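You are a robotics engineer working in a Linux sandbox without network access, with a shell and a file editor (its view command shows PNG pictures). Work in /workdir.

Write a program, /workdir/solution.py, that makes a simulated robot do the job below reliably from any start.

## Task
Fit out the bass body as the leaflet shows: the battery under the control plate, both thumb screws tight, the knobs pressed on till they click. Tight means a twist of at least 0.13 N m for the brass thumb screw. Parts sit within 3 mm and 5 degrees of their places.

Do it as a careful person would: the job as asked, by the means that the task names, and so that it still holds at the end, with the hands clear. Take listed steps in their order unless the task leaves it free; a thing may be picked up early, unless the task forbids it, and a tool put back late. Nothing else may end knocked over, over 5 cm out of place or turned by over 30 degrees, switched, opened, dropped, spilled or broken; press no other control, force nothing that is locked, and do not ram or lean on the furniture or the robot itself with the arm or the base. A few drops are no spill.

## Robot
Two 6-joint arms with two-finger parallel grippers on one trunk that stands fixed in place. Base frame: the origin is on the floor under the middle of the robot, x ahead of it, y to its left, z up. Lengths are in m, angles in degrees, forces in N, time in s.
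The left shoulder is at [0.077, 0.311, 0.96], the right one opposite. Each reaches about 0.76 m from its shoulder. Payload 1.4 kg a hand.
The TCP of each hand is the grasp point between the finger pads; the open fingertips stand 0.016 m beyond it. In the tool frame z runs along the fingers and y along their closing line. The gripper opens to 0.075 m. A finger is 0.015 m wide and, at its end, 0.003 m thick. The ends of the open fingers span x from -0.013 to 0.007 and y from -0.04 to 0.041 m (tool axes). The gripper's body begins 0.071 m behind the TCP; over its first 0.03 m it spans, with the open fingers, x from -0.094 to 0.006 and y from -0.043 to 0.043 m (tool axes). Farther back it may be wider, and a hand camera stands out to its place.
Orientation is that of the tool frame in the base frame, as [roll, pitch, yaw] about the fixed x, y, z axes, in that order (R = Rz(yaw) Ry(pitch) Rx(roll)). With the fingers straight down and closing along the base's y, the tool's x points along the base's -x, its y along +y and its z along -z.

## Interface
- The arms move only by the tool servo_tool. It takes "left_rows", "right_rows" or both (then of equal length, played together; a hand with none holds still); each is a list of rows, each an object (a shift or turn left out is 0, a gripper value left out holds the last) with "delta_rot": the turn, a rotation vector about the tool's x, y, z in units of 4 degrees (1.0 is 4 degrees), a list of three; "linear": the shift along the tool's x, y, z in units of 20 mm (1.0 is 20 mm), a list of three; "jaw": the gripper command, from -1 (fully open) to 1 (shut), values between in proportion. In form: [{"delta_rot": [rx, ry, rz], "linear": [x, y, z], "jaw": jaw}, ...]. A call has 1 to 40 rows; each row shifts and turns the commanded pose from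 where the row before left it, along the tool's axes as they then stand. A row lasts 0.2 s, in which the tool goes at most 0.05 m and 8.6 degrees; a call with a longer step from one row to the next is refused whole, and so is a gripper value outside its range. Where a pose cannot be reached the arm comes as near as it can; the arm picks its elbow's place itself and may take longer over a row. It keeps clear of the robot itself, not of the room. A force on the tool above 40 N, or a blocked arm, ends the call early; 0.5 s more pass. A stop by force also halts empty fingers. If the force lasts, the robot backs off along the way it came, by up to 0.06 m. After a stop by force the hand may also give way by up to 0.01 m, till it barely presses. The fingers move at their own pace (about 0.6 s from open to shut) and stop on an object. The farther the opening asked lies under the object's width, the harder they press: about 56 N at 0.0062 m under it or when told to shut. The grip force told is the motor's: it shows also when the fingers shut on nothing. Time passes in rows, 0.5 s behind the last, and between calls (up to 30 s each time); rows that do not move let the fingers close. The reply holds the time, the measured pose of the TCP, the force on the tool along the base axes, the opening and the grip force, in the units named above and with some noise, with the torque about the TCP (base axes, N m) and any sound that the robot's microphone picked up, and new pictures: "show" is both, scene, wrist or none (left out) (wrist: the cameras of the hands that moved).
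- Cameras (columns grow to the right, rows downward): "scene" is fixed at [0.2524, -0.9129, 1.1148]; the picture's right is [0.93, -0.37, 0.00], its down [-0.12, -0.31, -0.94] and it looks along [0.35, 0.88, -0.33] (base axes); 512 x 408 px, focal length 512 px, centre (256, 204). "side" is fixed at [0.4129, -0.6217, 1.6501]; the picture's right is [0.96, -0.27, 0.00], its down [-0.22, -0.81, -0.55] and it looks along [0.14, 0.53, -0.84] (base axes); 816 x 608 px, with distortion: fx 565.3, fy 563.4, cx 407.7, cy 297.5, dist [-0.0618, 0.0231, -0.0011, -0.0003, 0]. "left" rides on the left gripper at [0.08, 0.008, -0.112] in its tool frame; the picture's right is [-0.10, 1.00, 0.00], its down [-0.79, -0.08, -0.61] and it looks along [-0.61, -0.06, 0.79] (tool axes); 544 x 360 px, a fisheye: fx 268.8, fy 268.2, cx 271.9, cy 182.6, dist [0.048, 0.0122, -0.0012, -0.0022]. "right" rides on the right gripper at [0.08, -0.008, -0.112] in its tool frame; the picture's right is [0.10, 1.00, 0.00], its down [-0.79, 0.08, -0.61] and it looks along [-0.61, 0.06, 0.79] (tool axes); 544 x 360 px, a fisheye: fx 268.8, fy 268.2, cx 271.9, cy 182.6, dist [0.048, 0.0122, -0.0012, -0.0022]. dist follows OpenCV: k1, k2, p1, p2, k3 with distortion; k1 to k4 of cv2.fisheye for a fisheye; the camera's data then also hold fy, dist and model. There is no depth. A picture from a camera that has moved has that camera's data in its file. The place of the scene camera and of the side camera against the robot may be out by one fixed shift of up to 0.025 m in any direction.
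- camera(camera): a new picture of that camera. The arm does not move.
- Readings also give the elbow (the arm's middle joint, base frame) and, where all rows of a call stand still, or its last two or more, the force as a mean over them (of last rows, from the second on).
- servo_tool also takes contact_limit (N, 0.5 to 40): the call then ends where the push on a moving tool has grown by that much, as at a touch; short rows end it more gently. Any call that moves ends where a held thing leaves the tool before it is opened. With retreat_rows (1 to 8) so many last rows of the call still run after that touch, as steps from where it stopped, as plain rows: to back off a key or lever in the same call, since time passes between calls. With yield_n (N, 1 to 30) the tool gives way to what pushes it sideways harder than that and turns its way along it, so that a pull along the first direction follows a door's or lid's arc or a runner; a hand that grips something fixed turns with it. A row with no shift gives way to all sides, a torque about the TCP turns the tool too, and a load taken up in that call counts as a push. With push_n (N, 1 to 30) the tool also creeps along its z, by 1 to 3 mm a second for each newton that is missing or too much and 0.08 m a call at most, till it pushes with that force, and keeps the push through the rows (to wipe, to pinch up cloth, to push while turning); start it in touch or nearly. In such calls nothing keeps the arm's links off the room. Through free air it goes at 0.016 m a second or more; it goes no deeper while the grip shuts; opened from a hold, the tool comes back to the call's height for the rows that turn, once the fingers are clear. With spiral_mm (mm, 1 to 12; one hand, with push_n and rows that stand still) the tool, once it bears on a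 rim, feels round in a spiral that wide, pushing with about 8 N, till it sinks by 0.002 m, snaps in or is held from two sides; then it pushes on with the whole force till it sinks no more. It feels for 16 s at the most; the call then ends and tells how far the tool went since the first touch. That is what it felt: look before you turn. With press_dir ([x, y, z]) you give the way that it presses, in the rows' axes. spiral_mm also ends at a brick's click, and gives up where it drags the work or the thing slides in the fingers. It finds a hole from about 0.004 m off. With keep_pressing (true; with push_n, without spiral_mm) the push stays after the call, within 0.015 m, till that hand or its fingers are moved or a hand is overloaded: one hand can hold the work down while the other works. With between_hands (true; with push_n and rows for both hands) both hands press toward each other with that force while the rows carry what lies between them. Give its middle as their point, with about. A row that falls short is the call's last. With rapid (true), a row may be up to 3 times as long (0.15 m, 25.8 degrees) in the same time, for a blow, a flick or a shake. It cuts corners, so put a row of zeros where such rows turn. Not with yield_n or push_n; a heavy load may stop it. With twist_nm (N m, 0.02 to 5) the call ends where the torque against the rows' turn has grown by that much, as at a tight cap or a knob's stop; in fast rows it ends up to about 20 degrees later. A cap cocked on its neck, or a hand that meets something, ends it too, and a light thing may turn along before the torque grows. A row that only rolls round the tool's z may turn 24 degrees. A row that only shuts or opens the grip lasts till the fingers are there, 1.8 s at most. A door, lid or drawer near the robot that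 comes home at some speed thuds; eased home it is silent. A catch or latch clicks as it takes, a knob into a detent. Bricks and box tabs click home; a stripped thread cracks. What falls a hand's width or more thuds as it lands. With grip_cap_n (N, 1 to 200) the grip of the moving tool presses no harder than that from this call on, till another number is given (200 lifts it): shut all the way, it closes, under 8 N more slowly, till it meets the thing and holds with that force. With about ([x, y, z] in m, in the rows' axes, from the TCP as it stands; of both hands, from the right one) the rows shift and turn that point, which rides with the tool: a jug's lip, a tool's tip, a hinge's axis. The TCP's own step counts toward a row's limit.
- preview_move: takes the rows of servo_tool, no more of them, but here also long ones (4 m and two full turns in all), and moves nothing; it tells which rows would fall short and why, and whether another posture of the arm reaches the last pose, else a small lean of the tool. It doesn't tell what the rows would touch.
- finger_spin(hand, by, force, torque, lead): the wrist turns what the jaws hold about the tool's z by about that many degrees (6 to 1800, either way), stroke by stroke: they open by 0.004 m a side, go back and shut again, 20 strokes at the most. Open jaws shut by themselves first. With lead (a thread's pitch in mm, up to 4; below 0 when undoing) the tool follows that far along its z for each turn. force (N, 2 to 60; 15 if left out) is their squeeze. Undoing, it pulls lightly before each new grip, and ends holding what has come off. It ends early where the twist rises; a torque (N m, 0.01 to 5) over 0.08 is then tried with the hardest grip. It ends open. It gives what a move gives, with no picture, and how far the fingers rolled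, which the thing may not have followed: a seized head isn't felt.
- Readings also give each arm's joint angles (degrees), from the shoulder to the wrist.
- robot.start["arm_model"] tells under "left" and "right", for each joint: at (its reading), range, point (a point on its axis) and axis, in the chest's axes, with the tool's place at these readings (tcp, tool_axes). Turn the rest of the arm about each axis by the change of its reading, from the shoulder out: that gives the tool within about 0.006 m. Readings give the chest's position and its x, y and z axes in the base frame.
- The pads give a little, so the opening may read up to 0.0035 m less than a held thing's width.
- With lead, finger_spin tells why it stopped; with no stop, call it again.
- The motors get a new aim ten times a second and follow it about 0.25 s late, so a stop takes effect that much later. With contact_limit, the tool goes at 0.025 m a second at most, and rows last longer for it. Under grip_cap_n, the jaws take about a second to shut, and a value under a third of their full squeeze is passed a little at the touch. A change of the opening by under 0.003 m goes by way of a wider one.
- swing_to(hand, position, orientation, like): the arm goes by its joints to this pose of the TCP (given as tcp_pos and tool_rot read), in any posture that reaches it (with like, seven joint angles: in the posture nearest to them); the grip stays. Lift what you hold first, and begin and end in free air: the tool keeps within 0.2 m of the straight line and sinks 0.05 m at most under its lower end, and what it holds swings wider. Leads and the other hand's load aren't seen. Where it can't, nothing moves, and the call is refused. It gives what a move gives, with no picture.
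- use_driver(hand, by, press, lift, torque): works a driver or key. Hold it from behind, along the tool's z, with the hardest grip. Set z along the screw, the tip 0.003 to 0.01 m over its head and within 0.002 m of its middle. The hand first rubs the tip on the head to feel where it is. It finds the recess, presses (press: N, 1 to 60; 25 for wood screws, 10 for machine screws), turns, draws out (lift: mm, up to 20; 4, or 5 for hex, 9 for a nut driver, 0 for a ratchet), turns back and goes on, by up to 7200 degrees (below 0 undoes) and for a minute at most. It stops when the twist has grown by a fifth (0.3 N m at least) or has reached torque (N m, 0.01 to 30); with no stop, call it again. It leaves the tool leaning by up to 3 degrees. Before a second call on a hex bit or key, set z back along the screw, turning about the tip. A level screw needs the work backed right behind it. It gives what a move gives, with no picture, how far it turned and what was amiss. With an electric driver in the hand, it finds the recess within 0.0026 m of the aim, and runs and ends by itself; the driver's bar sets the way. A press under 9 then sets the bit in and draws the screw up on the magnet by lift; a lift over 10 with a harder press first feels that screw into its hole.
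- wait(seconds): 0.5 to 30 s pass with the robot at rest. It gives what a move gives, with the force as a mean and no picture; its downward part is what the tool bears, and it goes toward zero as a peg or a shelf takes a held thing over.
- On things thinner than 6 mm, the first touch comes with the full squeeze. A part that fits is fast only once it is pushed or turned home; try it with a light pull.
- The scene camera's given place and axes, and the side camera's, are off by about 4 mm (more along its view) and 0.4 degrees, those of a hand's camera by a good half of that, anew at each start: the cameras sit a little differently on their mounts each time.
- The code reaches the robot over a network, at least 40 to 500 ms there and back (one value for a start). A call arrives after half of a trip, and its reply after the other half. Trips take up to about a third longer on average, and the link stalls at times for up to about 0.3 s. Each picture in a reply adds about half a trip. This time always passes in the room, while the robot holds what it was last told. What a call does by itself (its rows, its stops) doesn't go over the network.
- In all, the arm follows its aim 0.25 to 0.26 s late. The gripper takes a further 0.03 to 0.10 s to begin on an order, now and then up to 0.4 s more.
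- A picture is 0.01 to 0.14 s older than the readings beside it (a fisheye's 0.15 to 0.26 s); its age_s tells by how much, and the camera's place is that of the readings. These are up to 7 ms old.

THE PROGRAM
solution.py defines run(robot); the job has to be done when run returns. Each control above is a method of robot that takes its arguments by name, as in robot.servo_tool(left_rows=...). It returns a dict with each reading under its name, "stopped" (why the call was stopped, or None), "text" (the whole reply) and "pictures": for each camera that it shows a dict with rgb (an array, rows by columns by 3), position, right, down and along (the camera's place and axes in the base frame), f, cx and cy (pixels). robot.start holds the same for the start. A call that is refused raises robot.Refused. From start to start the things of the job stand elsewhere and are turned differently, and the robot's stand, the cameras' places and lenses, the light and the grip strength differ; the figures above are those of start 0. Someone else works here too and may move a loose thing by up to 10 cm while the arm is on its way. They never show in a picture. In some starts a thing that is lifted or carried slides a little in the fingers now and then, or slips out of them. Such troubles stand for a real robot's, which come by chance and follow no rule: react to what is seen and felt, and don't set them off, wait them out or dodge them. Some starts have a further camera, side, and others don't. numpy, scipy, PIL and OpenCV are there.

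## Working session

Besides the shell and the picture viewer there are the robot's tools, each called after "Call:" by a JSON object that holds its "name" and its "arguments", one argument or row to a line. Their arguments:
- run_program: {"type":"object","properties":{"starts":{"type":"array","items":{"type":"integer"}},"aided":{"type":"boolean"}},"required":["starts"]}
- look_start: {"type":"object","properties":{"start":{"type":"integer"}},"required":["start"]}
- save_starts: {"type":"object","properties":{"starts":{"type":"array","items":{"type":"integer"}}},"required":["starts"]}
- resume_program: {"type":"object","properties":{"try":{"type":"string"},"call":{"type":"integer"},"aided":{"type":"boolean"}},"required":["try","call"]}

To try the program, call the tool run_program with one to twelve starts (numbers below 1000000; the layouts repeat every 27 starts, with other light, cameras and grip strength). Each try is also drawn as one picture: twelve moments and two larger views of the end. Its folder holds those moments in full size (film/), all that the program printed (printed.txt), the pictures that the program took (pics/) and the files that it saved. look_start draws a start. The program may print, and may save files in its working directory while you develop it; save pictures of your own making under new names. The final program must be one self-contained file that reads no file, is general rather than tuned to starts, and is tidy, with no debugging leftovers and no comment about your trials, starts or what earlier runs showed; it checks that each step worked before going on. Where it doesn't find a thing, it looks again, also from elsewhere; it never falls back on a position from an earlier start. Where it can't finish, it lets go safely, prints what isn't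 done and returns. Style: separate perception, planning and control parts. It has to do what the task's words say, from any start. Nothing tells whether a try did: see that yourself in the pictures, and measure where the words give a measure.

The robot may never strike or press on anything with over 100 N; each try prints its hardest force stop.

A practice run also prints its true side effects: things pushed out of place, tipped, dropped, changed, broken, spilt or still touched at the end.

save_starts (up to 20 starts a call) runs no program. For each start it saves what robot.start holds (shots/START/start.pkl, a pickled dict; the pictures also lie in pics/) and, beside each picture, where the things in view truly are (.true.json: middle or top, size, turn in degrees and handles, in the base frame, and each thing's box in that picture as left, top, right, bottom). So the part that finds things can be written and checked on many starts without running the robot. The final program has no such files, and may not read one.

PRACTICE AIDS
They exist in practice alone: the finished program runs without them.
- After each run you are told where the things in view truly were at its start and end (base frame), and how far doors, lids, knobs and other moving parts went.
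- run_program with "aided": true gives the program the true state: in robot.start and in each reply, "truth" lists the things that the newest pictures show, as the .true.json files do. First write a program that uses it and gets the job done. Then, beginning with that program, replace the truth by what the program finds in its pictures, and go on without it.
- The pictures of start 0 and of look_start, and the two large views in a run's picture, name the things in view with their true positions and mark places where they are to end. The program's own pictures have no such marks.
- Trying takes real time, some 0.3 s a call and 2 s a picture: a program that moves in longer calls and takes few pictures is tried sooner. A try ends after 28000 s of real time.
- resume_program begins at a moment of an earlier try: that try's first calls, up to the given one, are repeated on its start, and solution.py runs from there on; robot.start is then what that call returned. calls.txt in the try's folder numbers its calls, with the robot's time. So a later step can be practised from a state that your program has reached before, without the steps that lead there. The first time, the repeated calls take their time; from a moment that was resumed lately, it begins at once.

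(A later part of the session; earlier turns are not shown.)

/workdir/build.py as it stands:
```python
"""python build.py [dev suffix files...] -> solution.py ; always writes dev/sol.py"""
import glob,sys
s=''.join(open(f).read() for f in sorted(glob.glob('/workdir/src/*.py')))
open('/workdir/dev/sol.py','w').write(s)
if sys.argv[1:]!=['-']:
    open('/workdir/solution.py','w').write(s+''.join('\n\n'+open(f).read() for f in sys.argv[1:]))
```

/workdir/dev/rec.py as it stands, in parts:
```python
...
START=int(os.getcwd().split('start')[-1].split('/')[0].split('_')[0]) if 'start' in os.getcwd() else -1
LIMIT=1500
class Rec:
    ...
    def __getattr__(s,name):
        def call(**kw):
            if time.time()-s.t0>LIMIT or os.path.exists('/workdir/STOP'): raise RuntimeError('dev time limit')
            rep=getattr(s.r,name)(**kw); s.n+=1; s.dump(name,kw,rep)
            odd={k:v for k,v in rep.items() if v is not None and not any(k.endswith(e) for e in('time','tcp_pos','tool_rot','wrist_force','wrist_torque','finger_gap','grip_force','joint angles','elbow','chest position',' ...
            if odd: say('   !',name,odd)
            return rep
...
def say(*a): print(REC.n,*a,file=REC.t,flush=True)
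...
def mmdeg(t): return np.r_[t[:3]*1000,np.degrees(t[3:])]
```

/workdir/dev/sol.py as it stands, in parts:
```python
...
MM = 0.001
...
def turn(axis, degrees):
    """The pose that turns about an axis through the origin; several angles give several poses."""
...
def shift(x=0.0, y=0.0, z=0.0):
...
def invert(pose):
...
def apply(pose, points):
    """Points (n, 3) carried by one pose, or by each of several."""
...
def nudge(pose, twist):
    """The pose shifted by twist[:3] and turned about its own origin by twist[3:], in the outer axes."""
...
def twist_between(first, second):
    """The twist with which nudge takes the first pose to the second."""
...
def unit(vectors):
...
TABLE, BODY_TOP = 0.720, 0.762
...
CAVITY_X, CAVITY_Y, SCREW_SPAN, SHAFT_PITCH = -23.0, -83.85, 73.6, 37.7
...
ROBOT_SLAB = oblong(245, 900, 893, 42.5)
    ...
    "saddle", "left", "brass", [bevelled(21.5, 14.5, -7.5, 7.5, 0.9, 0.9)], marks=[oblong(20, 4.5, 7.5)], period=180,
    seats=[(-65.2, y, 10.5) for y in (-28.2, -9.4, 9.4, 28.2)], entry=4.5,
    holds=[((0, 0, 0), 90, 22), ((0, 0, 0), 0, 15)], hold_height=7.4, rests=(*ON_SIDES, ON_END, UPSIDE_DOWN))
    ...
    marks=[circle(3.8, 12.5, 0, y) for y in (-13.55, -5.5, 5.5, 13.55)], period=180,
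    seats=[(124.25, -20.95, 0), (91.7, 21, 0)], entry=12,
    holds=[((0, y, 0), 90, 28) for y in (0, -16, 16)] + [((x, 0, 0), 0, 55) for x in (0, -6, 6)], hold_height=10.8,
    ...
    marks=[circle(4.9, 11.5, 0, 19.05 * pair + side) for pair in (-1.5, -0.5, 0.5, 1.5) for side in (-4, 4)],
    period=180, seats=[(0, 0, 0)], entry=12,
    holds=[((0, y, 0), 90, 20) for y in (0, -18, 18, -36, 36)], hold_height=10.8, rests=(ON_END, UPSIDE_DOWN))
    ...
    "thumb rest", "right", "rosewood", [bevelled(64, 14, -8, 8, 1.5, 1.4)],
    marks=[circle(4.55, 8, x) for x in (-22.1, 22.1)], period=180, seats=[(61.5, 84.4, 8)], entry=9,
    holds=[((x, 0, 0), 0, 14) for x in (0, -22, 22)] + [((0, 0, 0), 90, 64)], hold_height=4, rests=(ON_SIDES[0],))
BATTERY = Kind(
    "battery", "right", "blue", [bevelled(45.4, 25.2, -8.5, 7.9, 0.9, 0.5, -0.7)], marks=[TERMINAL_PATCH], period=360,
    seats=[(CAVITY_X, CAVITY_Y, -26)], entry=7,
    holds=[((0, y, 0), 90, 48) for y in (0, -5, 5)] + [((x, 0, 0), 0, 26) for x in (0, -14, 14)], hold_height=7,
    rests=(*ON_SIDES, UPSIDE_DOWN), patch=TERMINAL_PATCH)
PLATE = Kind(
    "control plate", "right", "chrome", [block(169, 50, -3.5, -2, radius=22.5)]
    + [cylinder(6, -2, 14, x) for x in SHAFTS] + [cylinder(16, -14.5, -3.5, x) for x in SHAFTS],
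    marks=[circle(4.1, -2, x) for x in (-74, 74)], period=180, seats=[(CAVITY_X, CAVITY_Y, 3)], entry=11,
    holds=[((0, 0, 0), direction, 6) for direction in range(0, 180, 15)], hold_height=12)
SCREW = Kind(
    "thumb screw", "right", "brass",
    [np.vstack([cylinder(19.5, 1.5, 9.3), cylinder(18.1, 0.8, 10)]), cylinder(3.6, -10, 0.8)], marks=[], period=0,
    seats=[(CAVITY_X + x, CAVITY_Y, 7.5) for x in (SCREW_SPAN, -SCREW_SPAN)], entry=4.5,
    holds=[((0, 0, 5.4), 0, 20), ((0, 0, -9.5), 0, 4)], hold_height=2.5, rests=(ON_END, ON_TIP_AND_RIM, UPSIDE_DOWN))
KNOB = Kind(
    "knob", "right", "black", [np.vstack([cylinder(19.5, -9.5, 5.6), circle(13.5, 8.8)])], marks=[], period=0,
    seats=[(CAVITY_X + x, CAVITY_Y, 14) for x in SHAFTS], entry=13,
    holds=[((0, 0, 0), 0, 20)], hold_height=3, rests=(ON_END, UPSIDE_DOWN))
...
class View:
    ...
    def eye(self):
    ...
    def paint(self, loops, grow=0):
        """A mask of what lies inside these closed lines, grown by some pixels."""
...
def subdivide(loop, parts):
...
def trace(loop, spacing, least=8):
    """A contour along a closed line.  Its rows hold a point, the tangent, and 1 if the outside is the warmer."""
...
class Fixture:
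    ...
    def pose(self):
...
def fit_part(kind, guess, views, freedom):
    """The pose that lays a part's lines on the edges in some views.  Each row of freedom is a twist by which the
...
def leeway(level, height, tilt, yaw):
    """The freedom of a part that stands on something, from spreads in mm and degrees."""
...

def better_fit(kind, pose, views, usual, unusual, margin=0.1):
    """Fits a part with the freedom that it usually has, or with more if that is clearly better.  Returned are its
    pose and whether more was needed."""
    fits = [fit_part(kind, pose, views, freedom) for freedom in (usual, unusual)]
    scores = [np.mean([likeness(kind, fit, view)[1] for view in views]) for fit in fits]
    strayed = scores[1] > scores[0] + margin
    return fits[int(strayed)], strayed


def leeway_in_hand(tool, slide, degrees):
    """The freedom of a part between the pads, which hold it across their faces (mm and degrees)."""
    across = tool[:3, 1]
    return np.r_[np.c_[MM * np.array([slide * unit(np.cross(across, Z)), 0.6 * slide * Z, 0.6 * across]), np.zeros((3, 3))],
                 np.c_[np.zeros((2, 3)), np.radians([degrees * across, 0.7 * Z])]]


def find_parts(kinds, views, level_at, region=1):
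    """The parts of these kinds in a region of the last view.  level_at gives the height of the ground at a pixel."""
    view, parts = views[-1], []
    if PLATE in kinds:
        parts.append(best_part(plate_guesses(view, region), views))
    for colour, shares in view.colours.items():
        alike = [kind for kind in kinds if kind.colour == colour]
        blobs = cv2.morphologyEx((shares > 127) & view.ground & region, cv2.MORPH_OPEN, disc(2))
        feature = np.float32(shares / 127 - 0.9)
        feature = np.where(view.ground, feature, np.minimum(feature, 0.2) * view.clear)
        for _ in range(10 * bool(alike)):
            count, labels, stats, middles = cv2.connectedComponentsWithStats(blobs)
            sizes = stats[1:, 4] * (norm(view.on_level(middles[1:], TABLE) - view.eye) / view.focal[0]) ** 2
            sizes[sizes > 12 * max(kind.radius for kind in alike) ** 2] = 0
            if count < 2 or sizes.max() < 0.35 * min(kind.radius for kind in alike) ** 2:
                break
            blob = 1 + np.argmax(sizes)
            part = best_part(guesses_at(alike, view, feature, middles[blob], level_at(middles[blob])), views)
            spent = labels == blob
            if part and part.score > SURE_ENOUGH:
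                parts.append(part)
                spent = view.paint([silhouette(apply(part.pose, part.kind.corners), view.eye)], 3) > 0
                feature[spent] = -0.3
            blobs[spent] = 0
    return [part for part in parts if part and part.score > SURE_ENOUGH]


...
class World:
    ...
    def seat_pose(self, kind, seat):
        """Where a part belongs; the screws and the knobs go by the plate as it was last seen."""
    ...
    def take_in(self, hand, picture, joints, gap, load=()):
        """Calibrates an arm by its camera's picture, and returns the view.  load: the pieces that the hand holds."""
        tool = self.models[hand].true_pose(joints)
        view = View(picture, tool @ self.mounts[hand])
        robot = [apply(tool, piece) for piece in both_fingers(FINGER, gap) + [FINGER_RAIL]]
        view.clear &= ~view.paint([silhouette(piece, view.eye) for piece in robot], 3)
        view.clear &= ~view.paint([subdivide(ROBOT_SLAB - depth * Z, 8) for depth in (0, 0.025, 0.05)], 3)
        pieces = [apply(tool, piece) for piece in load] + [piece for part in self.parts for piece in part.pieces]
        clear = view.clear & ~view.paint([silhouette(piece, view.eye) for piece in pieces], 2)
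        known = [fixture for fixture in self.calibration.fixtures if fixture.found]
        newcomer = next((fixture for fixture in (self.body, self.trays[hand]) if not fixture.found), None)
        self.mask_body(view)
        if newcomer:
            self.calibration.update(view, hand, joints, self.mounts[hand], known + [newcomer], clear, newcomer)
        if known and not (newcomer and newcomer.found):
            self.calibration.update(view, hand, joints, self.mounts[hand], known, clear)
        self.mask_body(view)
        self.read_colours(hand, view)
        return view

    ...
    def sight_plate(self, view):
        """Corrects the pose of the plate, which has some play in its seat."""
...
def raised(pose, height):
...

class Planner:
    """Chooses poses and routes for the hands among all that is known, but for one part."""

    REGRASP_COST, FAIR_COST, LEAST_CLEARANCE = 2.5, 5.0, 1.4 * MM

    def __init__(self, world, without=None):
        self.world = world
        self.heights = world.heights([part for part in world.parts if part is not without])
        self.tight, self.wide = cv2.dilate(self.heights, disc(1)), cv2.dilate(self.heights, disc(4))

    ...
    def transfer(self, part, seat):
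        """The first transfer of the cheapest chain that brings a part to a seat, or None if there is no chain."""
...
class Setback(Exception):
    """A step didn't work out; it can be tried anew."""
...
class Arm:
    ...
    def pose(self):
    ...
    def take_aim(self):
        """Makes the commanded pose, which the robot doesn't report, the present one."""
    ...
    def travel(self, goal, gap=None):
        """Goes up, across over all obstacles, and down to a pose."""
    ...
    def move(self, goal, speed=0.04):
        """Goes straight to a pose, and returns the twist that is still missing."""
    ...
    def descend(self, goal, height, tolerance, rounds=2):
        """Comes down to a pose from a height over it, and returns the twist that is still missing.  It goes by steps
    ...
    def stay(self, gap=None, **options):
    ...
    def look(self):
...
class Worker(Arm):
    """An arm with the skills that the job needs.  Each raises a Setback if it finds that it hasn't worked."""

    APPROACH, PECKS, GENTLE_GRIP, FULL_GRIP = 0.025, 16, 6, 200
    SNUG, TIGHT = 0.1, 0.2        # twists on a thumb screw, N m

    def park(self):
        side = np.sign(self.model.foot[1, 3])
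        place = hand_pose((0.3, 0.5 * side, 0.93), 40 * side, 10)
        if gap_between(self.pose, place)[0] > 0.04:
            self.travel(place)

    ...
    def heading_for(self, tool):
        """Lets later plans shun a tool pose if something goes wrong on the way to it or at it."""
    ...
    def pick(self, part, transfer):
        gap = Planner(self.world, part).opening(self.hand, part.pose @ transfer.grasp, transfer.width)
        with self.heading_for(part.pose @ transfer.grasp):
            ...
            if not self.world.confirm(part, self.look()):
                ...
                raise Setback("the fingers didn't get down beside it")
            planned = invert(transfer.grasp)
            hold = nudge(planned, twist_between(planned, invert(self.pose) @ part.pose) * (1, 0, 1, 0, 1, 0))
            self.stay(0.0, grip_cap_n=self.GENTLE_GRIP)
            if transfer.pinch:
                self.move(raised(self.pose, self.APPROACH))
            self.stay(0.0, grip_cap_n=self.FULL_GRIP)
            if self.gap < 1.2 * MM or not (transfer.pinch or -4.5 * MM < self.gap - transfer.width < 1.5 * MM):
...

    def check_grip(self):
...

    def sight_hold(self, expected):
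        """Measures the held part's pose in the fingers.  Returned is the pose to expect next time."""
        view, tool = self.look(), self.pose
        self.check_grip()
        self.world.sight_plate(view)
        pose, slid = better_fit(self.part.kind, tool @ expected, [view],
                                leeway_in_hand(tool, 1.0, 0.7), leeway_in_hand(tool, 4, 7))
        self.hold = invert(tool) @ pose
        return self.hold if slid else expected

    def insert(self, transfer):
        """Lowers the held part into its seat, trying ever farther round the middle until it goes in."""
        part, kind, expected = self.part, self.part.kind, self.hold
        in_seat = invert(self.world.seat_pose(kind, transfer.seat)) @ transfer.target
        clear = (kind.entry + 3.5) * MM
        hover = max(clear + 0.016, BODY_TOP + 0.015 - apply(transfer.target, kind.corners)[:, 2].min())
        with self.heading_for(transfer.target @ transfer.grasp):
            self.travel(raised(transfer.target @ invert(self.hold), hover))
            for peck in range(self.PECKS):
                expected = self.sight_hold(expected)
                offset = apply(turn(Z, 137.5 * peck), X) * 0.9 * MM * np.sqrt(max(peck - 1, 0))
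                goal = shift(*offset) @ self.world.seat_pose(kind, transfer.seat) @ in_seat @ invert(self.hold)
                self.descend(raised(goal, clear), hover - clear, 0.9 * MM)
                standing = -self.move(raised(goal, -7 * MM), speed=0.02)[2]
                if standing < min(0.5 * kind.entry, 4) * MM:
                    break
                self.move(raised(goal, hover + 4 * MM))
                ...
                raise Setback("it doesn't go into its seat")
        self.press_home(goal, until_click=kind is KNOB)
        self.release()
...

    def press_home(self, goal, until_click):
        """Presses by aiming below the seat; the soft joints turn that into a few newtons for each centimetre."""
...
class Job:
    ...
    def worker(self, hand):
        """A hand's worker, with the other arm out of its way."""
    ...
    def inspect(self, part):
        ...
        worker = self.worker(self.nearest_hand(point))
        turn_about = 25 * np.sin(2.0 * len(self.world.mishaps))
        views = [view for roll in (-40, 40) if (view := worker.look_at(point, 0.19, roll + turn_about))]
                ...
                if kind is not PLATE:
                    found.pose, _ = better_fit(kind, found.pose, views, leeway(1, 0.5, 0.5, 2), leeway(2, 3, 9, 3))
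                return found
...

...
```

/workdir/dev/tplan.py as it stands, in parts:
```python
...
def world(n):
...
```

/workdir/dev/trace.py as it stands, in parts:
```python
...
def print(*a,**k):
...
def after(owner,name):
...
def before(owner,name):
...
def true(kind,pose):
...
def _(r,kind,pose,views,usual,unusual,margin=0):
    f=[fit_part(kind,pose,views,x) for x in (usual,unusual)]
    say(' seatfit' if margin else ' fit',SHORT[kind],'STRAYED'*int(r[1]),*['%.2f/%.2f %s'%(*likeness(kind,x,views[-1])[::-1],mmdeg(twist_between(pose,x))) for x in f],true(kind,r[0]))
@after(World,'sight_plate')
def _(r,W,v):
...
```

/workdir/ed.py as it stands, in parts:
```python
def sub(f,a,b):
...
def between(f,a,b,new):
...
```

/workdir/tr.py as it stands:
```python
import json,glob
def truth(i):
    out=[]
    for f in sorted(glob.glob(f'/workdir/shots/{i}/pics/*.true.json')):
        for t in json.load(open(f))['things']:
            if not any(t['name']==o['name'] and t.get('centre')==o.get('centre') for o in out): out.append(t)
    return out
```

```bash
cd /workdir && cat ed.py && python - <<'E'
from tr import truth
import collections
for i in range(27):
    x=[(t['name'][:14],t['tilt']) for t in truth(i) if t.get('tilt',0)>2 and 'plate' not in t['name'] and 'screw' not in t['name']]
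    if x: print(i,x)
print(sorted({t['name'] for t in truth(0)}))
E
python - <<'E'
import sys; sys.path.insert(0,'/workdir')
from ed import *
sub(45,"""        view.clear &= ~view.paint([subdivide(ROBOT_SLAB - depth * Z, 8) for depth in (0, 0.025, 0.05)], 3)
""","""        if view.eye[2] > ROBOT_SLAB[0, 2]:
            view.clear &= ~view.paint([subdivide(ROBOT_SLAB - depth * Z, 8) for depth in (0, 0.025, 0.05)], 3)
""")
sub(65,"""            planned = invert(transfer.grasp)
            hold = nudge(planned, twist_between(planned, invert(self.pose) @ part.pose) * (1, 0, 1, 0, 1, 0))
            self.stay(0.0, grip_cap_n=self.GENTLE_GRIP)
""","""            self.stay(0.0, grip_cap_n=self.GENTLE_GRIP)
            planned = invert(transfer.grasp)
            hold = nudge(planned, twist_between(planned, invert(self.pose) @ part.pose) * (1, 0, 1, 0, 1, 0))
""")
between(65,"    def sight_hold","        self.press_home(goal",'''    def sight_hold(self, expected):
        """Measures the held part's pose in the fingers."""
        view, tool = self.look(), self.pose
        self.check_grip()
        self.world.sight_plate(view)
        self.hold = invert(tool) @ fit_part(self.part.kind, tool @ expected, [view], leeway_in_hand(tool))

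    def insert(self, transfer):
        """Lowers the held part into its seat, trying ever farther round the middle until it goes in."""
        part, kind, expected, pecks = self.part, self.part.kind, self.hold, Pecks(self.part.kind)
        in_seat = invert(self.world.seat_pose(kind, transfer.seat)) @ transfer.target
        clear = (kind.entry + 3.5) * MM
        hover = max(clear + 0.016, BODY_TOP + 0.015 - apply(transfer.target, kind.corners)[:, 2].min())
        with self.heading_for(transfer.target @ transfer.grasp):
            self.travel(raised(transfer.target @ invert(self.hold), hover))
            for offset in pecks.offsets():
                self.sight_hold(expected)
                goal = shift(*offset) @ self.world.seat_pose(kind, transfer.seat) @ in_seat @ invert(self.hold)
                self.descend(raised(goal, clear), hover - clear, 0.9 * MM)
                self.move(raised(goal, -7 * MM), speed=0.016)
                if pecks.went_in(offset, self.pose[2, 3] - goal[2, 3]):
                    break
                self.move(raised(goal, hover + 4 * MM))
            else:
                raise Setback("it doesn't go into its seat")
''')
sub(65,"APPROACH, PECKS, GENTLE_GRIP, FULL_GRIP = 0.025, 16, 6, 200","APPROACH, GENTLE_GRIP, FULL_GRIP = 0.025, 6, 200")
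between(40,"def leeway_in_hand","def find_parts",'''def leeway_in_hand(tool):
    """The freedom of a part between the pads, which hold it across their faces."""
    across = tool[:3, 1]
    shifts = MM * np.array([unit(np.cross(across, Z)), 0.6 * Z, 0.6 * across])
    return np.r_[np.pad(shifts, ((0, 0), (0, 3))), np.pad(np.radians([0.7 * across, 0.7 * Z]), ((0, 0), (3, 0)))]


''')
sub(50,'''class Planner:
''','''class Pecks:
    """Where to try next to lower a part into its seat, and whether it has gone in.

    The height at which it comes to stand is known only to a few millimetres, but differences are exact.  So a try that
    leaves doubt is followed by others farther out, and is repeated once one of those has stood clearly higher."""

    def __init__(self, kind):
        self.entry, self.count, self.tries = kind.entry * MM, 14 if kind in (SCREW, KNOB) else 9, []

    def is_low(self, height):
        highest = max(height for height, _ in self.tries)
        return height < np.clip(highest - 0.6 * self.entry, 0.3 * self.entry, 0.8 * self.entry)

    def went_in(self, offset, height):
        self.tries.append((height, offset))
        return self.is_low(height)

    def offsets(self):
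        for number in range(self.count):
            yield apply(turn(Z, 137.5 * number), X) * 0.9 * MM * np.sqrt(max(number - 1, 0))
            height, offset = min(self.tries, key=lambda tried: tried[0])
            if self.is_low(height):
                yield offset


class Planner:
''')
sub(17,"seats=[(-65.2, y, 10.5) for y in (-28.2, -9.4, 9.4, 28.2)], entry=4.5","seats=[(-65.2, y, 10.2) for y in (-28.2, -9.4, 9.4, 28.2)], entry=4.2")
sub(17,"seats=[(124.25, -20.95, 0), (91.7, 21, 0)], entry=12","seats=[(124.25, -20.95, 0), (91.7, 21, 0)], entry=11")
sub(17,"seats=[(0, 0, 0)], entry=12","seats=[(0, 0, 0)], entry=11")
sub(17,"seats=[(61.5, 84.4, 8)], entry=9","seats=[(61.5, 84.4, 8)], entry=8")
sub(17,"seats=[(CAVITY_X, CAVITY_Y, -26)], entry=7","seats=[(CAVITY_X, CAVITY_Y, -26)], entry=5.5")
sub(70,"""        turn_about = 25""","""        worker.take_aim()
        turn_about = 25""")
sub(70,"leeway(1, 0.5, 0.5, 2), leeway(2, 3, 9, 3))","leeway(1, 0.5, 0.5, 2), leeway(2, 3, 9, 3), 0.2)")
sub(40,"unusual, margin=0.1)","unusual, margin)")
sub('dev/trace.py',"""@after(World,'sight_plate')""","""@before(Worker,'sight_hold')
def _(a,e): CUR['e']=e
@after(Worker,'sight_hold')
def _(r,a,e): say(' hold',mmdeg(twist_between(a.pose@e,a.pose@a.hold)),true(a.part.kind,a.pose@a.hold))
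@after(Pecks,'went_in')
def _(r,p,o,h): say(' PECK',o[:2]*1000,'%.1f'%(h*1000),r)
@after(World,'sight_plate')""")
sub('dev/trace.py',"' seatfit' if margin else ' fit'","' seatfit' if len(views)==1 else ' fit'")
open('/workdir/dev/right.py','w').write("""_fa=Job.fit_all
Job.fit_all=lambda j,k:_fa(j,k) if k in (BATTERY,PLATE,SCREW,KNOB) else None
""")
sub('dev/rec.py','LIMIT=1500','LIMIT=1800')
E
python build.py dev/rec.py dev/trace.py dev/right.py; rm -rf runs/013_*/pics runs/013_*/film; df -h /workdir | tail -1
```

```text
def sub(f,a,b):
    import glob; f=glob.glob('/workdir/src/%s*'%f)[0] if isinstance(f,int) else f
    s=open(f).read(); assert s.count(a)==1,(f,a,s.count(a)); open(f,'w').write(s.replace(a,b))
def between(f,a,b,new):
    "replaces from marker a up to (not including) marker b (None = end)"
    import glob; f=glob.glob('/workdir/src/%s*'%f)[0] if isinstance(f,int) else f
    s=open(f).read(); i=s.index(a); j=s.index(b,i+1) if b else len(s); open(f,'w').write(s[:i]+new+s[j:])
['black control knob', 'blue block battery', 'brass saddle', 'brass thumb screw', 'control plate', 'long black pickup', 'rosewood thumb rest', 'short cream pickup', 'sunburst bass body']
/dev/vda        252G  3.3G   78G   5% /
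```

Call:
{"name": "run_program", "arguments": {
  "starts": [10,12,25,2],
  "aided": true
}}

```text
start 10: the program ran to its end; ended at 1365 s after 544 calls; force stops 0; side effects: plate screw is still touched; picture: runs/014_start10/film.png
truly, at the start (base frame, m): sunburst bass body middle [0.512, -0.012, 0.749], turned 0.0 degrees; long black pickup middle [0.631, 0.287, 0.732], turned 93.0 degrees; short cream pickup middle [0.469, 0.426, 0.732], turned -117.0 degrees; short cream pickup middle [0.5, 0.269, 0.737], turned 158.0 degrees; brass saddle middle [0.676, 0.193, 0.727], turned -71.0 degrees; brass saddle middle [0.252, 0.336, 0.727], turned 144.0 degrees; brass saddle middle [0.401, 0.232, 0.732], turned -14.0 degrees; brass saddle middle [0.252, 0.285, 0.727], turned -13.0 degrees; rosewood thumb rest middle [0.511, -0.319, 0.733], turned 75.0 degrees; blue block battery middle [0.249, -0.217, 0.728], turned -18.0 degrees; control plate middle [0.514, -0.247, 0.741], turned 1.0 degrees; brass thumb screw middle [0.376, -0.308, 0.735], turned -31.0 degrees; brass thumb screw middle [0.64, -0.243, 0.73], turned 3.0 degrees; black control knob middle [0.259, -0.266, 0.729], turned 21.0 degrees; black control knob middle [0.353, -0.481, 0.729], turned -118.0 degrees; black control knob middle [0.248, -0.351, 0.729], turned -107.0 degrees
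truly, at the end (base frame, m): sunburst bass body middle [0.512, -0.011, 0.749], turned -1.0 degrees; long black pickup middle [0.631, 0.287, 0.732], turned 93.0 degrees; short cream pickup middle [0.469, 0.426, 0.732], turned -117.0 degrees; short cream pickup middle [0.5, 0.269, 0.737], turned 158.0 degrees; brass saddle middle [0.676, 0.193, 0.727], turned -71.0 degrees; brass saddle middle [0.252, 0.336, 0.727], turned 144.0 degrees; brass saddle middle [0.401, 0.232, 0.732], turned -14.0 degrees; brass saddle middle [0.252, 0.285, 0.727], turned -13.0 degrees; rosewood thumb rest middle [0.511, -0.319, 0.733], turned 75.0 degrees; blue block battery middle [0.37, -0.091, 0.736], turned 179.0 degrees; control plate middle [0.369, -0.089, 0.765], turned 0.0 degrees; brass thumb screw middle [0.296, -0.089, 0.766], turned -46.0 degrees; brass thumb screw middle [0.444, -0.091, 0.766], turned -105.0 degrees; black control knob middle [0.259, -0.266, 0.729], turned 21.0 degrees; black control knob middle [0.353, -0.481, 0.729], turned -118.0 degrees; black control knob middle [0.248, -0.351, 0.729], turned -107.0 degrees
lution.py", line 1459, in play
    self.note(self.robot.servo_tool(**{f"{self.hand}_rows": rows[first:first + 40]}, **options))
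              ~~~~~~~~~~~~~~~~~~~~~^^^^^^^^^^^^^^^^^^^^^^^^^^^^^^^^^^^^^^^^^^^^^^^^^^^^^^^^^^^^
  File "solution.py", line 1847, in call
    if time.time()-s.t0>LIMIT or os.path.exists('/workdir/STOP'): raise RuntimeError('dev time limit')
                                                                  ^^^^^^^^^^^^^^^^^^^^^^^^^^^^^^^^^^^^
RuntimeError: dev time limit

544 calls, cpu 34 s, wall 1808 s

start 12: the program ran to its end; ended at 1341 s after 643 calls; force stops 0; side effects: plate screw is still touched; picture: runs/014_start12/film.png
truly, at the start (base frame, m): sunburst bass body middle [0.51, 0.036, 0.749], turned -2.0 degrees; long black pickup middle [0.292, 0.448, 0.732], turned -100.0 degrees; short cream pickup middle [0.45, 0.358, 0.737], turned -59.0 degrees; short cream pickup middle [0.282, 0.366, 0.732], turned -66.0 degrees; brass saddle middle [0.425, 0.279, 0.732], turned 47.0 degrees; brass saddle middle [0.676, 0.239, 0.727], turned 92.0 degrees; brass saddle middle [0.26, 0.303, 0.727], turned -61.0 degrees; brass saddle middle [0.385, 0.292, 0.732], turned -116.0 degrees; rosewood thumb rest middle [0.555, -0.376, 0.728], turned -3.0 degrees; blue block battery middle [0.633, -0.185, 0.728], turned -94.0 degrees; control plate middle [0.563, -0.247, 0.742], turned -90.0 degrees; brass thumb screw middle [0.429, -0.247, 0.735], turned 118.0 degrees; brass thumb screw middle [0.629, -0.316, 0.73], turned 152.0 degrees; black control knob middle [0.372, -0.384, 0.729], turned -103.0 degrees; black control knob middle [0.251, -0.174, 0.729], turned -9.0 degrees; black control knob middle [0.458, -0.324, 0.734], turned 168.0 degrees
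truly, at the end (base frame, m): sunburst bass body middle [0.51, 0.037, 0.749], turned -2.0 degrees; long black pickup middle [0.292, 0.448, 0.732], turned -100.0 degrees; short cream pickup middle [0.45, 0.358, 0.737], turned -59.0 degrees; short cream pickup middle [0.282, 0.366, 0.732], turned -66.0 degrees; brass saddle middle [0.425, 0.279, 0.732], turned 47.0 degrees; brass saddle middle [0.676, 0.239, 0.727], turned 92.0 degrees; brass saddle middle [0.26, 0.303, 0.727], turned -61.0 degrees; brass saddle middle [0.385, 0.292, 0.732], turned -116.0 degrees; rosewood thumb rest middle [0.555, -0.376, 0.728], turned -3.0 degrees; blue block battery middle [0.365, -0.038, 0.736], turned -2.0 degrees; control plate middle [0.366, -0.037, 0.766], turned 178.0 degrees; brass thumb screw middle [0.292, -0.034, 0.766], turned 0.0 degrees; brass thumb screw middle [0.439, -0.04, 0.766], turned 71.0 degrees; black control knob middle [0.372, -0.384, 0.729], turned -103.0 degrees; black control knob middle [0.251, -0.174, 0.729], turned -9.0 degrees; black control knob middle [0.458, -0.324, 0.734], turned 168.0 degrees
battery: it doesn't go into its seat
battery: it doesn't go into its seat
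lution.py", line 1459, in play
    self.note(self.robot.servo_tool(**{f"{self.hand}_rows": rows[first:first + 40]}, **options))
              ~~~~~~~~~~~~~~~~~~~~~^^^^^^^^^^^^^^^^^^^^^^^^^^^^^^^^^^^^^^^^^^^^^^^^^^^^^^^^^^^^
  File "solution.py", line 1847, in call
    if time.time()-s.t0>LIMIT or os.path.exists('/workdir/STOP'): raise RuntimeError('dev time limit')
                                                                  ^^^^^^^^^^^^^^^^^^^^^^^^^^^^^^^^^^^^
RuntimeError: dev time limit

643 calls, cpu 38 s, wall 1813 s

start 25: the program ran to its end; ended at 1140 s after 523 calls; force stops 0; side effects: none; picture: runs/014_start25/film.png
truly, at the start (base frame, m): sunburst bass body middle [0.55, 0.012, 0.749], turned 0.0 degrees; long black pickup middle [0.441, 0.248, 0.737], turned -115.0 degrees; short cream pickup middle [0.531, 0.277, 0.737], turned 163.0 degrees; short cream pickup middle [0.396, 0.396, 0.732], turned 20.0 degrees; brass saddle middle [0.476, 0.414, 0.727], turned 168.0 degrees; brass saddle middle [0.296, 0.227, 0.727], turned -163.0 degrees; brass saddle middle [0.522, 0.342, 0.732], turned 93.0 degrees; brass saddle middle [0.596, 0.408, 0.727], turned 115.0 degrees; rosewood thumb rest middle [0.405, -0.46, 0.728], turned -30.0 degrees; blue block battery middle [0.533, -0.252, 0.733], turned -90.0 degrees; control plate middle [0.613, -0.297, 0.742], turned -90.0 degrees; brass thumb screw middle [0.323, -0.187, 0.73], turned 41.0 degrees; brass thumb screw middle [0.298, -0.287, 0.73], turned 32.0 degrees; black control knob middle [0.378, -0.293, 0.734], turned -79.0 degrees; black control knob middle [0.433, -0.348, 0.734], turned -138.0 degrees; black control knob middle [0.473, -0.426, 0.729], turned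 160.0 degrees
truly, at the end (base frame, m): sunburst bass body middle [0.55, 0.013, 0.749], turned -1.0 degrees; long black pickup middle [0.441, 0.248, 0.737], turned -115.0 degrees; short cream pickup middle [0.531, 0.277, 0.737], turned 163.0 degrees; short cream pickup middle [0.396, 0.396, 0.732], turned 20.0 degrees; brass saddle middle [0.476, 0.414, 0.727], turned 168.0 degrees; brass saddle middle [0.296, 0.227, 0.727], turned -163.0 degrees; brass saddle middle [0.522, 0.342, 0.732], turned 93.0 degrees; brass saddle middle [0.596, 0.408, 0.727], turned 115.0 degrees; rosewood thumb rest middle [0.405, -0.46, 0.728], turned -30.0 degrees; blue block battery middle [0.408, -0.066, 0.736], turned 0.0 degrees; control plate middle [0.408, -0.065, 0.765], turned 180.0 degrees; brass thumb screw middle [0.482, -0.066, 0.769], turned 9.0 degrees; brass thumb screw middle [0.334, -0.065, 0.766], turned -14.0 degrees; black control knob middle [0.37, -0.065, 0.776], turned -80.0 degrees; black control knob middle [0.408, -0.065, 0.776], turned -77.0 degrees; black control knob middle [0.446, -0.066, 0.776], turned 97.0 degrees
battery: the fingers didn't get down beside it
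control plate: it isn't where it was seen
control plate: it isn't where it was seen
control plate: it isn't where it was seen
control plate: it isn't where it was seen
control plate: it isn't where it was seen
thumb screw: it is no longer where it was
NOT DONE: 4 x saddle, 2 x cream pickup, 1 x long pickup, 1 x thumb rest
523 calls, cpu 50 s, wall 1513 s

start 2: the program ran to its end; ended at 1309 s after 498 calls; force stops 0; side effects: none; picture: runs/014_start2/film.png
truly, at the start (base frame, m): sunburst bass body middle [0.453, -0.004, 0.749], turned 0.0 degrees; long black pickup middle [0.258, 0.401, 0.732], turned 51.0 degrees; short cream pickup middle [0.206, 0.283, 0.732], turned -155.0 degrees; short cream pickup middle [0.401, 0.383, 0.732], turned 73.0 degrees; brass saddle middle [0.465, 0.453, 0.728], turned -74.0 degrees; brass saddle middle [0.358, 0.304, 0.732], turned 120.0 degrees; brass saddle middle [0.664, 0.298, 0.727], turned -68.0 degrees; brass saddle middle [0.3, 0.268, 0.732], turned -94.0 degrees; rosewood thumb rest middle [0.459, -0.454, 0.728], turned -127.0 degrees; blue block battery middle [0.399, -0.276, 0.733], turned -170.0 degrees; control plate middle [0.502, -0.299, 0.742], turned 83.0 degrees; brass thumb screw middle [0.302, -0.474, 0.73], turned 120.0 degrees; brass thumb screw middle [0.615, -0.219, 0.73], turned -132.0 degrees; black control knob middle [0.341, -0.216, 0.734], turned 78.0 degrees; black control knob middle [0.233, -0.443, 0.729], turned 65.0 degrees; black control knob middle [0.394, -0.363, 0.734], turned 79.0 degrees
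truly, at the end (base frame, m): sunburst bass body middle [0.453, -0.004, 0.749], turned 0.0 degrees; long black pickup middle [0.258, 0.401, 0.732], turned 51.0 degrees; short cream pickup middle [0.206, 0.283, 0.732], turned -155.0 degrees; short cream pickup middle [0.401, 0.383, 0.732], turned 73.0 degrees; brass saddle middle [0.465, 0.453, 0.728], turned -74.0 degrees; brass saddle middle [0.358, 0.304, 0.732], turned 120.0 degrees; brass saddle middle [0.664, 0.298, 0.727], turned -68.0 degrees; brass saddle middle [0.3, 0.268, 0.732], turned -94.0 degrees; rosewood thumb rest middle [0.459, -0.454, 0.728], turned -127.0 degrees; blue block battery middle [0.311, -0.084, 0.736], turned 180.0 degrees; control plate middle [0.312, -0.084, 0.765], turned 0.0 degrees; brass thumb screw middle [0.238, -0.084, 0.766], turned 4.0 degrees; brass thumb screw middle [0.386, -0.084, 0.766], turned 117.0 degrees; black control knob middle [0.341, -0.216, 0.734], turned 78.0 degrees; black control knob middle [0.233, -0.443, 0.729], turned 65.0 degrees; black control knob middle [0.394, -0.363, 0.734], turned 79.0 degrees
lution.py", line 1459, in play
    self.note(self.robot.servo_tool(**{f"{self.hand}_rows": rows[first:first + 40]}, **options))
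              ~~~~~~~~~~~~~~~~~~~~~^^^^^^^^^^^^^^^^^^^^^^^^^^^^^^^^^^^^^^^^^^^^^^^^^^^^^^^^^^^^
  File "solution.py", line 1847, in call
    if time.time()-s.t0>LIMIT or os.path.exists('/workdir/STOP'): raise RuntimeError('dev time limit')
                                                                  ^^^^^^^^^^^^^^^^^^^^^^^^^^^^^^^^^^^^
RuntimeError: dev time limit

498 calls, cpu 23 s, wall 1800 s
```

```bash
cd /workdir && N=7000 W=150 ./tt 014 25 'SURVEY r|inspect|found|PICK|PECK|PRINT|seatfit|stroke|confirm|!'
```

```text
17 SURVEY right True [435.1 13.7 -0.7] [499.9 -300.5 -0.4] battery(534,-255,733 y-90 t0 s1.04) knob(379,-295,734 y0 t0 s0.76) plate(783,-409,735 y81 t
32 == inspect battery(534,-255,733 y-90 t0 s1.04)
39 found battery(534,-234,733 y90 t0 s0.87) TRUE [-0.9 -15.8 -0.7] yaw+179 tilt0 z0.733
39 PICK battery r seat None w26 r0.48 t0 j6:-76 m32 > r0.38 t0 j6:80 m37 [0. 0. 7.] [378. -510. 728.5]
41 confirm True [1.0, 0.75] [0.2 3.3 0.3 0. 0. -0.3] TRUE [-1.1 -19.1 -1. ] yaw+179 tilt0 z0.733
57 PICK battery r seat 0 w48 r0.38 t12 j6:-2 m64 > r0.42 t12 j6:-53 m52 [0. 0. 9.] [408.5 -64.9 736. ]
59 confirm True [1.0, 0.83] [1.1 2.2 0.3 0.1 -0. 0.9] TRUE [4.3 11.2 -0.8] yaw+179 tilt0 z0.728
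73 PRINT battery: the fingers didn't get down beside it
73 == inspect battery(380,-508,728 y-119 t0 s0.87)
78 found battery(388,-494,729 y59 t0 s0.99) TRUE [-0.9 -0.1 -1.8] yaw+0 tilt0 z0.728
78 PICK battery r seat None w26 r0.38 t0 j6:83 m34 > r0.47 t0 j6:-19 m22 [0. 0. 7.] [526. -316. 733.5]
80 confirm True [1.0, 1.12] [0.9 -0.1 -0.1 -0.2 0.2 0.5] TRUE [-1.8 -0.1 -1.7] yaw+0 tilt0 z0.728
100 PICK battery r seat 0 w48 r0.47 t12 j6:67 m40 > r0.42 t12 j6:-53 m52 [0. 0. 9.] [408.5 -64.9 736. ]
102 confirm True [1.0, 1.16] [-1. -0.3 -0.1 0. -0. 0.7] TRUE [-1.1 -0.8 -0.4] yaw+0 tilt0 z0.733
121 PECK [0. 0.] 2.0 False
128 PECK [-0. 0.] 0.9 True
133 seatfit battery 1.10/0.48 [-0.5 0. 0.5 0. 0. 0.6] 1.11/0.48 [-0.5 -0.6 1.1 0.2 0.3 1. ] TRUE [0.9 -1.8 -0.5] yaw+0 tilt0 z0.736
133 PRINT battery: fitted
133 == inspect plate(615,-294,744 y90 t1 s0.96)
138 PRINT control plate: it isn't where it was seen
138 == inspect plate(839,-289,737 y0 t4 s0.44)
139 PRINT control plate: it isn't where it was seen
141 == inspect plate(835,-300,737 y176 t3 s0.55)
142 PRINT control plate: it isn't where it was seen
144 == inspect plate(834,-458,738 y176 t2 s0.64)
145 PRINT control plate: it isn't where it was seen
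147 == inspect plate(831,-455,738 y2 t2 s0.51)
148 PRINT control plate: it isn't where it was seen
152 == inspect plate(615,-292,742 y90 t0 s0.92)
157 found plate(551,-278,740 y91 t0 s0.95) TRUE [-0.8 -1.8 -1.8] yaw+0 tilt0 z0.739
157 PICK plate r seat 0 w6 r0.49 t1 j6:-97 m20 > r0.42 t0 j6:18 m32 [0. 0. 12.] [408.9 -65. 765. ]
159 confirm True [0.78, 1.03] [0.7 -0.4 -0.1 0.3 -0. -0.2] TRUE [-1.5 -1.4 -1.7] yaw+0 tilt0 z0.739
177 PECK [0. 0.] 0.5 True
182 seatfit plate 1.05/0.75 [-0.7 0.2 0.1 0.5 -0.5 0. ] 1.02/0.75 [-0.7 0.2 -0.3 1.3 -0.4 0.1] TRUE [1. -0.9 0.9] yaw+0 tilt0 z0.766
182 PRINT control plate: fitted
182 == inspect screw(323,-185,730 y0 t0 s0.88)
187 found screw(323,-185,729 y1 t0 s0.86) TRUE [1.3 -1.2 0.1] yaw+39 tilt0 z0.730
187 PICK screw r seat 0 w20 r0.29 t0 j6:-88 m29 > r0.48 t0 j6:-94 m23 [0. 0. 7.9] [482.5 -65.3 769.5]
189 confirm True [1.0, 0.94] [1. -0.1 -0.1 -0. 0. -0. ] TRUE [0.4 -1.2 0.2] yaw+39 tilt0 z0.730
207 PECK [0. 0.] 4.0 False
214 PECK [-0. 0.] 4.0 False
226 PECK [0.1 -0.9] -0.8 True
231 seatfit screw 0.90/1.00 [1.1 -1.1 -0.6 0.1 0.1 0. ] 0.92/1.00 [1.7 -1. -0.7 2.4 -2.4 -0.6] TRUE [1.6 -0.6 1.1] yaw+51 tilt0 z0.770
238 stroke False 31 {'twist_nm': 0.1} gap18.9 0.0 12.1
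247 ! servo_tool {'stopped': 'stopped in row 30 (right hand): the torque grew by the amount asked; the commanded pose is now the measured one', 'stopp
247 stroke True 31 {'twist_nm': 0.1} gap18.8 -0.04 16.8
256 ! servo_tool {'stopped': 'stopped in row 4 (right hand): the torque grew by the amount asked; the commanded pose is now the measured one', 'stoppe
256 stroke True 40 {'twist_nm': 0.2} gap18.4 -0.03 56.9
258 PRINT thumb screw: fitted
258 == inspect screw(297,-284,730 y0 t0 s0.90)
263 found screw(300,-289,727 y118 t52 s0.86) TRUE [-1.2 3.5 2.4] yaw-86 tilt0 z0.730
264 PICK screw l seat 1 w20 r0.62 t53 j6:-4 m47 > r0.46 t0 j6:92 m25 [0. 0. 7.9] [333.9 -63.9 769.5]
267 confirm False [1.0, 0.37] [0. 0. 0. 0. 0. 0.] TRUE [-1.1 3.5 2.4] yaw-86 tilt0 z0.730
267 PRINT thumb screw: it is no longer where it was
267 == inspect screw(300,-289,727 y118 t52 s0.86)
274 found screw(299,-285,729 y0 t0 s0.84) TRUE [0.9 -0.5 0.1] yaw+32 tilt0 z0.730
274 PICK screw r seat 1 w20 r0.24 t0 j6:-95 m22 > r0.36 t0 j6:-71 m46 [0. 0. 7.9] [333.9 -63.9 769.5]
276 confirm True [1.0, 0.91] [0.2 -0.1 -0. 0. -0. -0.2] TRUE [0.7 -0.4 0.1] yaw+32 tilt0 z0.730
294 PECK [0. 0.] -0.6 True
299 seatfit screw 0.91/1.00 [-0.4 -0.1 0.2 0. -0. -0. ] 0.94/1.00 [0.3 -1. 2.7 0.9 -2.9 1.1] TRUE [0. -0.5 0.3] yaw+40 tilt0 z0.770
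306 stroke False 31 {'twist_nm': 0.1} gap18.7 0.12 13.3
315 stroke False 31 {'twist_nm': 0.1} gap18.6 0.04 13.3
329 stroke False 31 {'twist_nm': 0.1} gap19.1 0.03 13.4
338 stroke False 31 {'twist_nm': 0.1} gap18.8 0.01 13.0
347 stroke False 31 {'twist_nm': 0.1} gap18.9 0.03 14.0
356 stroke False 31 {'twist_nm': 0.1} gap18.8 0.01 13.6
365 stroke False 31 {'twist_nm': 0.1} gap19.3 0.08 13.4
374 stroke False 31 {'twist_nm': 0.1} gap18.9 0.04 11.8
383 stroke False 31 {'twist_nm': 0.1} gap18.9 0.06 13.7
392 stroke False 31 {'twist_nm': 0.1} gap19.0 0.04 15.7
401 stroke False 31 {'twist_nm': 0.1} gap18.9 0.04 13.3
410 stroke False 31 {'twist_nm': 0.1} gap19.2 0.05 14.1
419 stroke False 31 {'twist_nm': 0.1} gap18.7 0.16 13.1
428 ! servo_tool {'stopped': 'stopped in row 3 (right hand): the torque grew by the amount asked; the commanded pose is now the measured one', 'stoppe
428 stroke True 40 {'twist_nm': 0.2} gap18.3 -0.07 56.8
430 PRINT thumb screw: fitted
430 == inspect knob(475,-424,729 y0 t0 s0.74)
436 found knob(475,-424,729 y0 t0 s0.81) TRUE [-0.4 -1.1 -0.9] yaw+159 tilt0 z0.729
436 PICK knob r seat 0 w20 r0.43 t0 j6:-90 m27 > r0.45 t0 j6:11 m23 [0. 0. 3.] [447.7 -63.9 776. ]
438 confirm True [1.0, 0.98] [-0. 1.8 0. 0.1 -0. 0.6] TRUE [-0.4 -3. -0.9] yaw+159 tilt0 z0.729
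456 PECK [0. 0.] 0.0 True
457 ! servo_tool {'heard': 'snap'}
461 seatfit knob 0.95/1.00 [-0.4 -0.8 -0.1 0.3 0.2 0.2] 1.00/1.00 [-1.5 -1.4 1.9 3.6 -1.1 -0.3] TRUE [0.4 -1. 0.1] yaw+97 tilt0 z0.776
461 PRINT knob: fitted
461 == inspect knob(436,-346,734 y-2 t0 s0.72)
466 found knob(435,-346,734 y-1 t0 s0.77) TRUE [-0.9 -1.6 -0.8] yaw-136 tilt0 z0.734
466 PICK knob r seat 1 w20 r0.38 t-12 j6:-54 m41 > r0.42 t-12 j6:-74 m35 [0. 0. 3.] [410.2 -63.7 776. ]
468 confirm True [1.0, 0.92] [-0.3 -0.4 -0. 0.1 -0. 0.1] TRUE [-0.6 -1.3 -0.8] yaw-136 tilt0 z0.734
486 ! servo_tool {'heard': 'snap'}
486 PECK [0. 0.] -0.5 True
491 seatfit knob 0.91/1.00 [-1.8 0.7 -0. 0.4 0.1 -0.1] 0.94/1.00 [-2.2 0.9 -4.2 4.5 4.4 -2.5] TRUE [1.9 -1.4 0. ] yaw-76 tilt0 z0.776
491 PRINT knob: fitted
491 == inspect knob(379,-291,734 y0 t0 s0.84)
497 found knob(379,-291,734 y0 t0 s0.82) TRUE [0.3 -1.2 -0.6] yaw-79 tilt0 z0.734
497 PICK knob r seat 2 w20 r0.32 t0 j6:-90 m27 > r0.39 t0 j6:-56 m40 [0. 0. 3.] [372.2 -64. 776. ]
499 confirm True [1.0, 0.98] [-0.1 0.1 -0.1 0.1 -0.1 -0. ] TRUE [0.3 -1.3 -0.5] yaw-79 tilt0 z0.734
517 ! servo_tool {'heard': 'snap'}
517 PECK [0. 0.] -0.4 True
522 seatfit knob 0.92/1.00 [-1.4 -0.4 0. -0. 0.2 0.1] 0.93/1.00 [-1.7 0.2 -0.9 2.5 3.7 0.3] TRUE [1.3 -0.9 -0. ] yaw-79 t
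```

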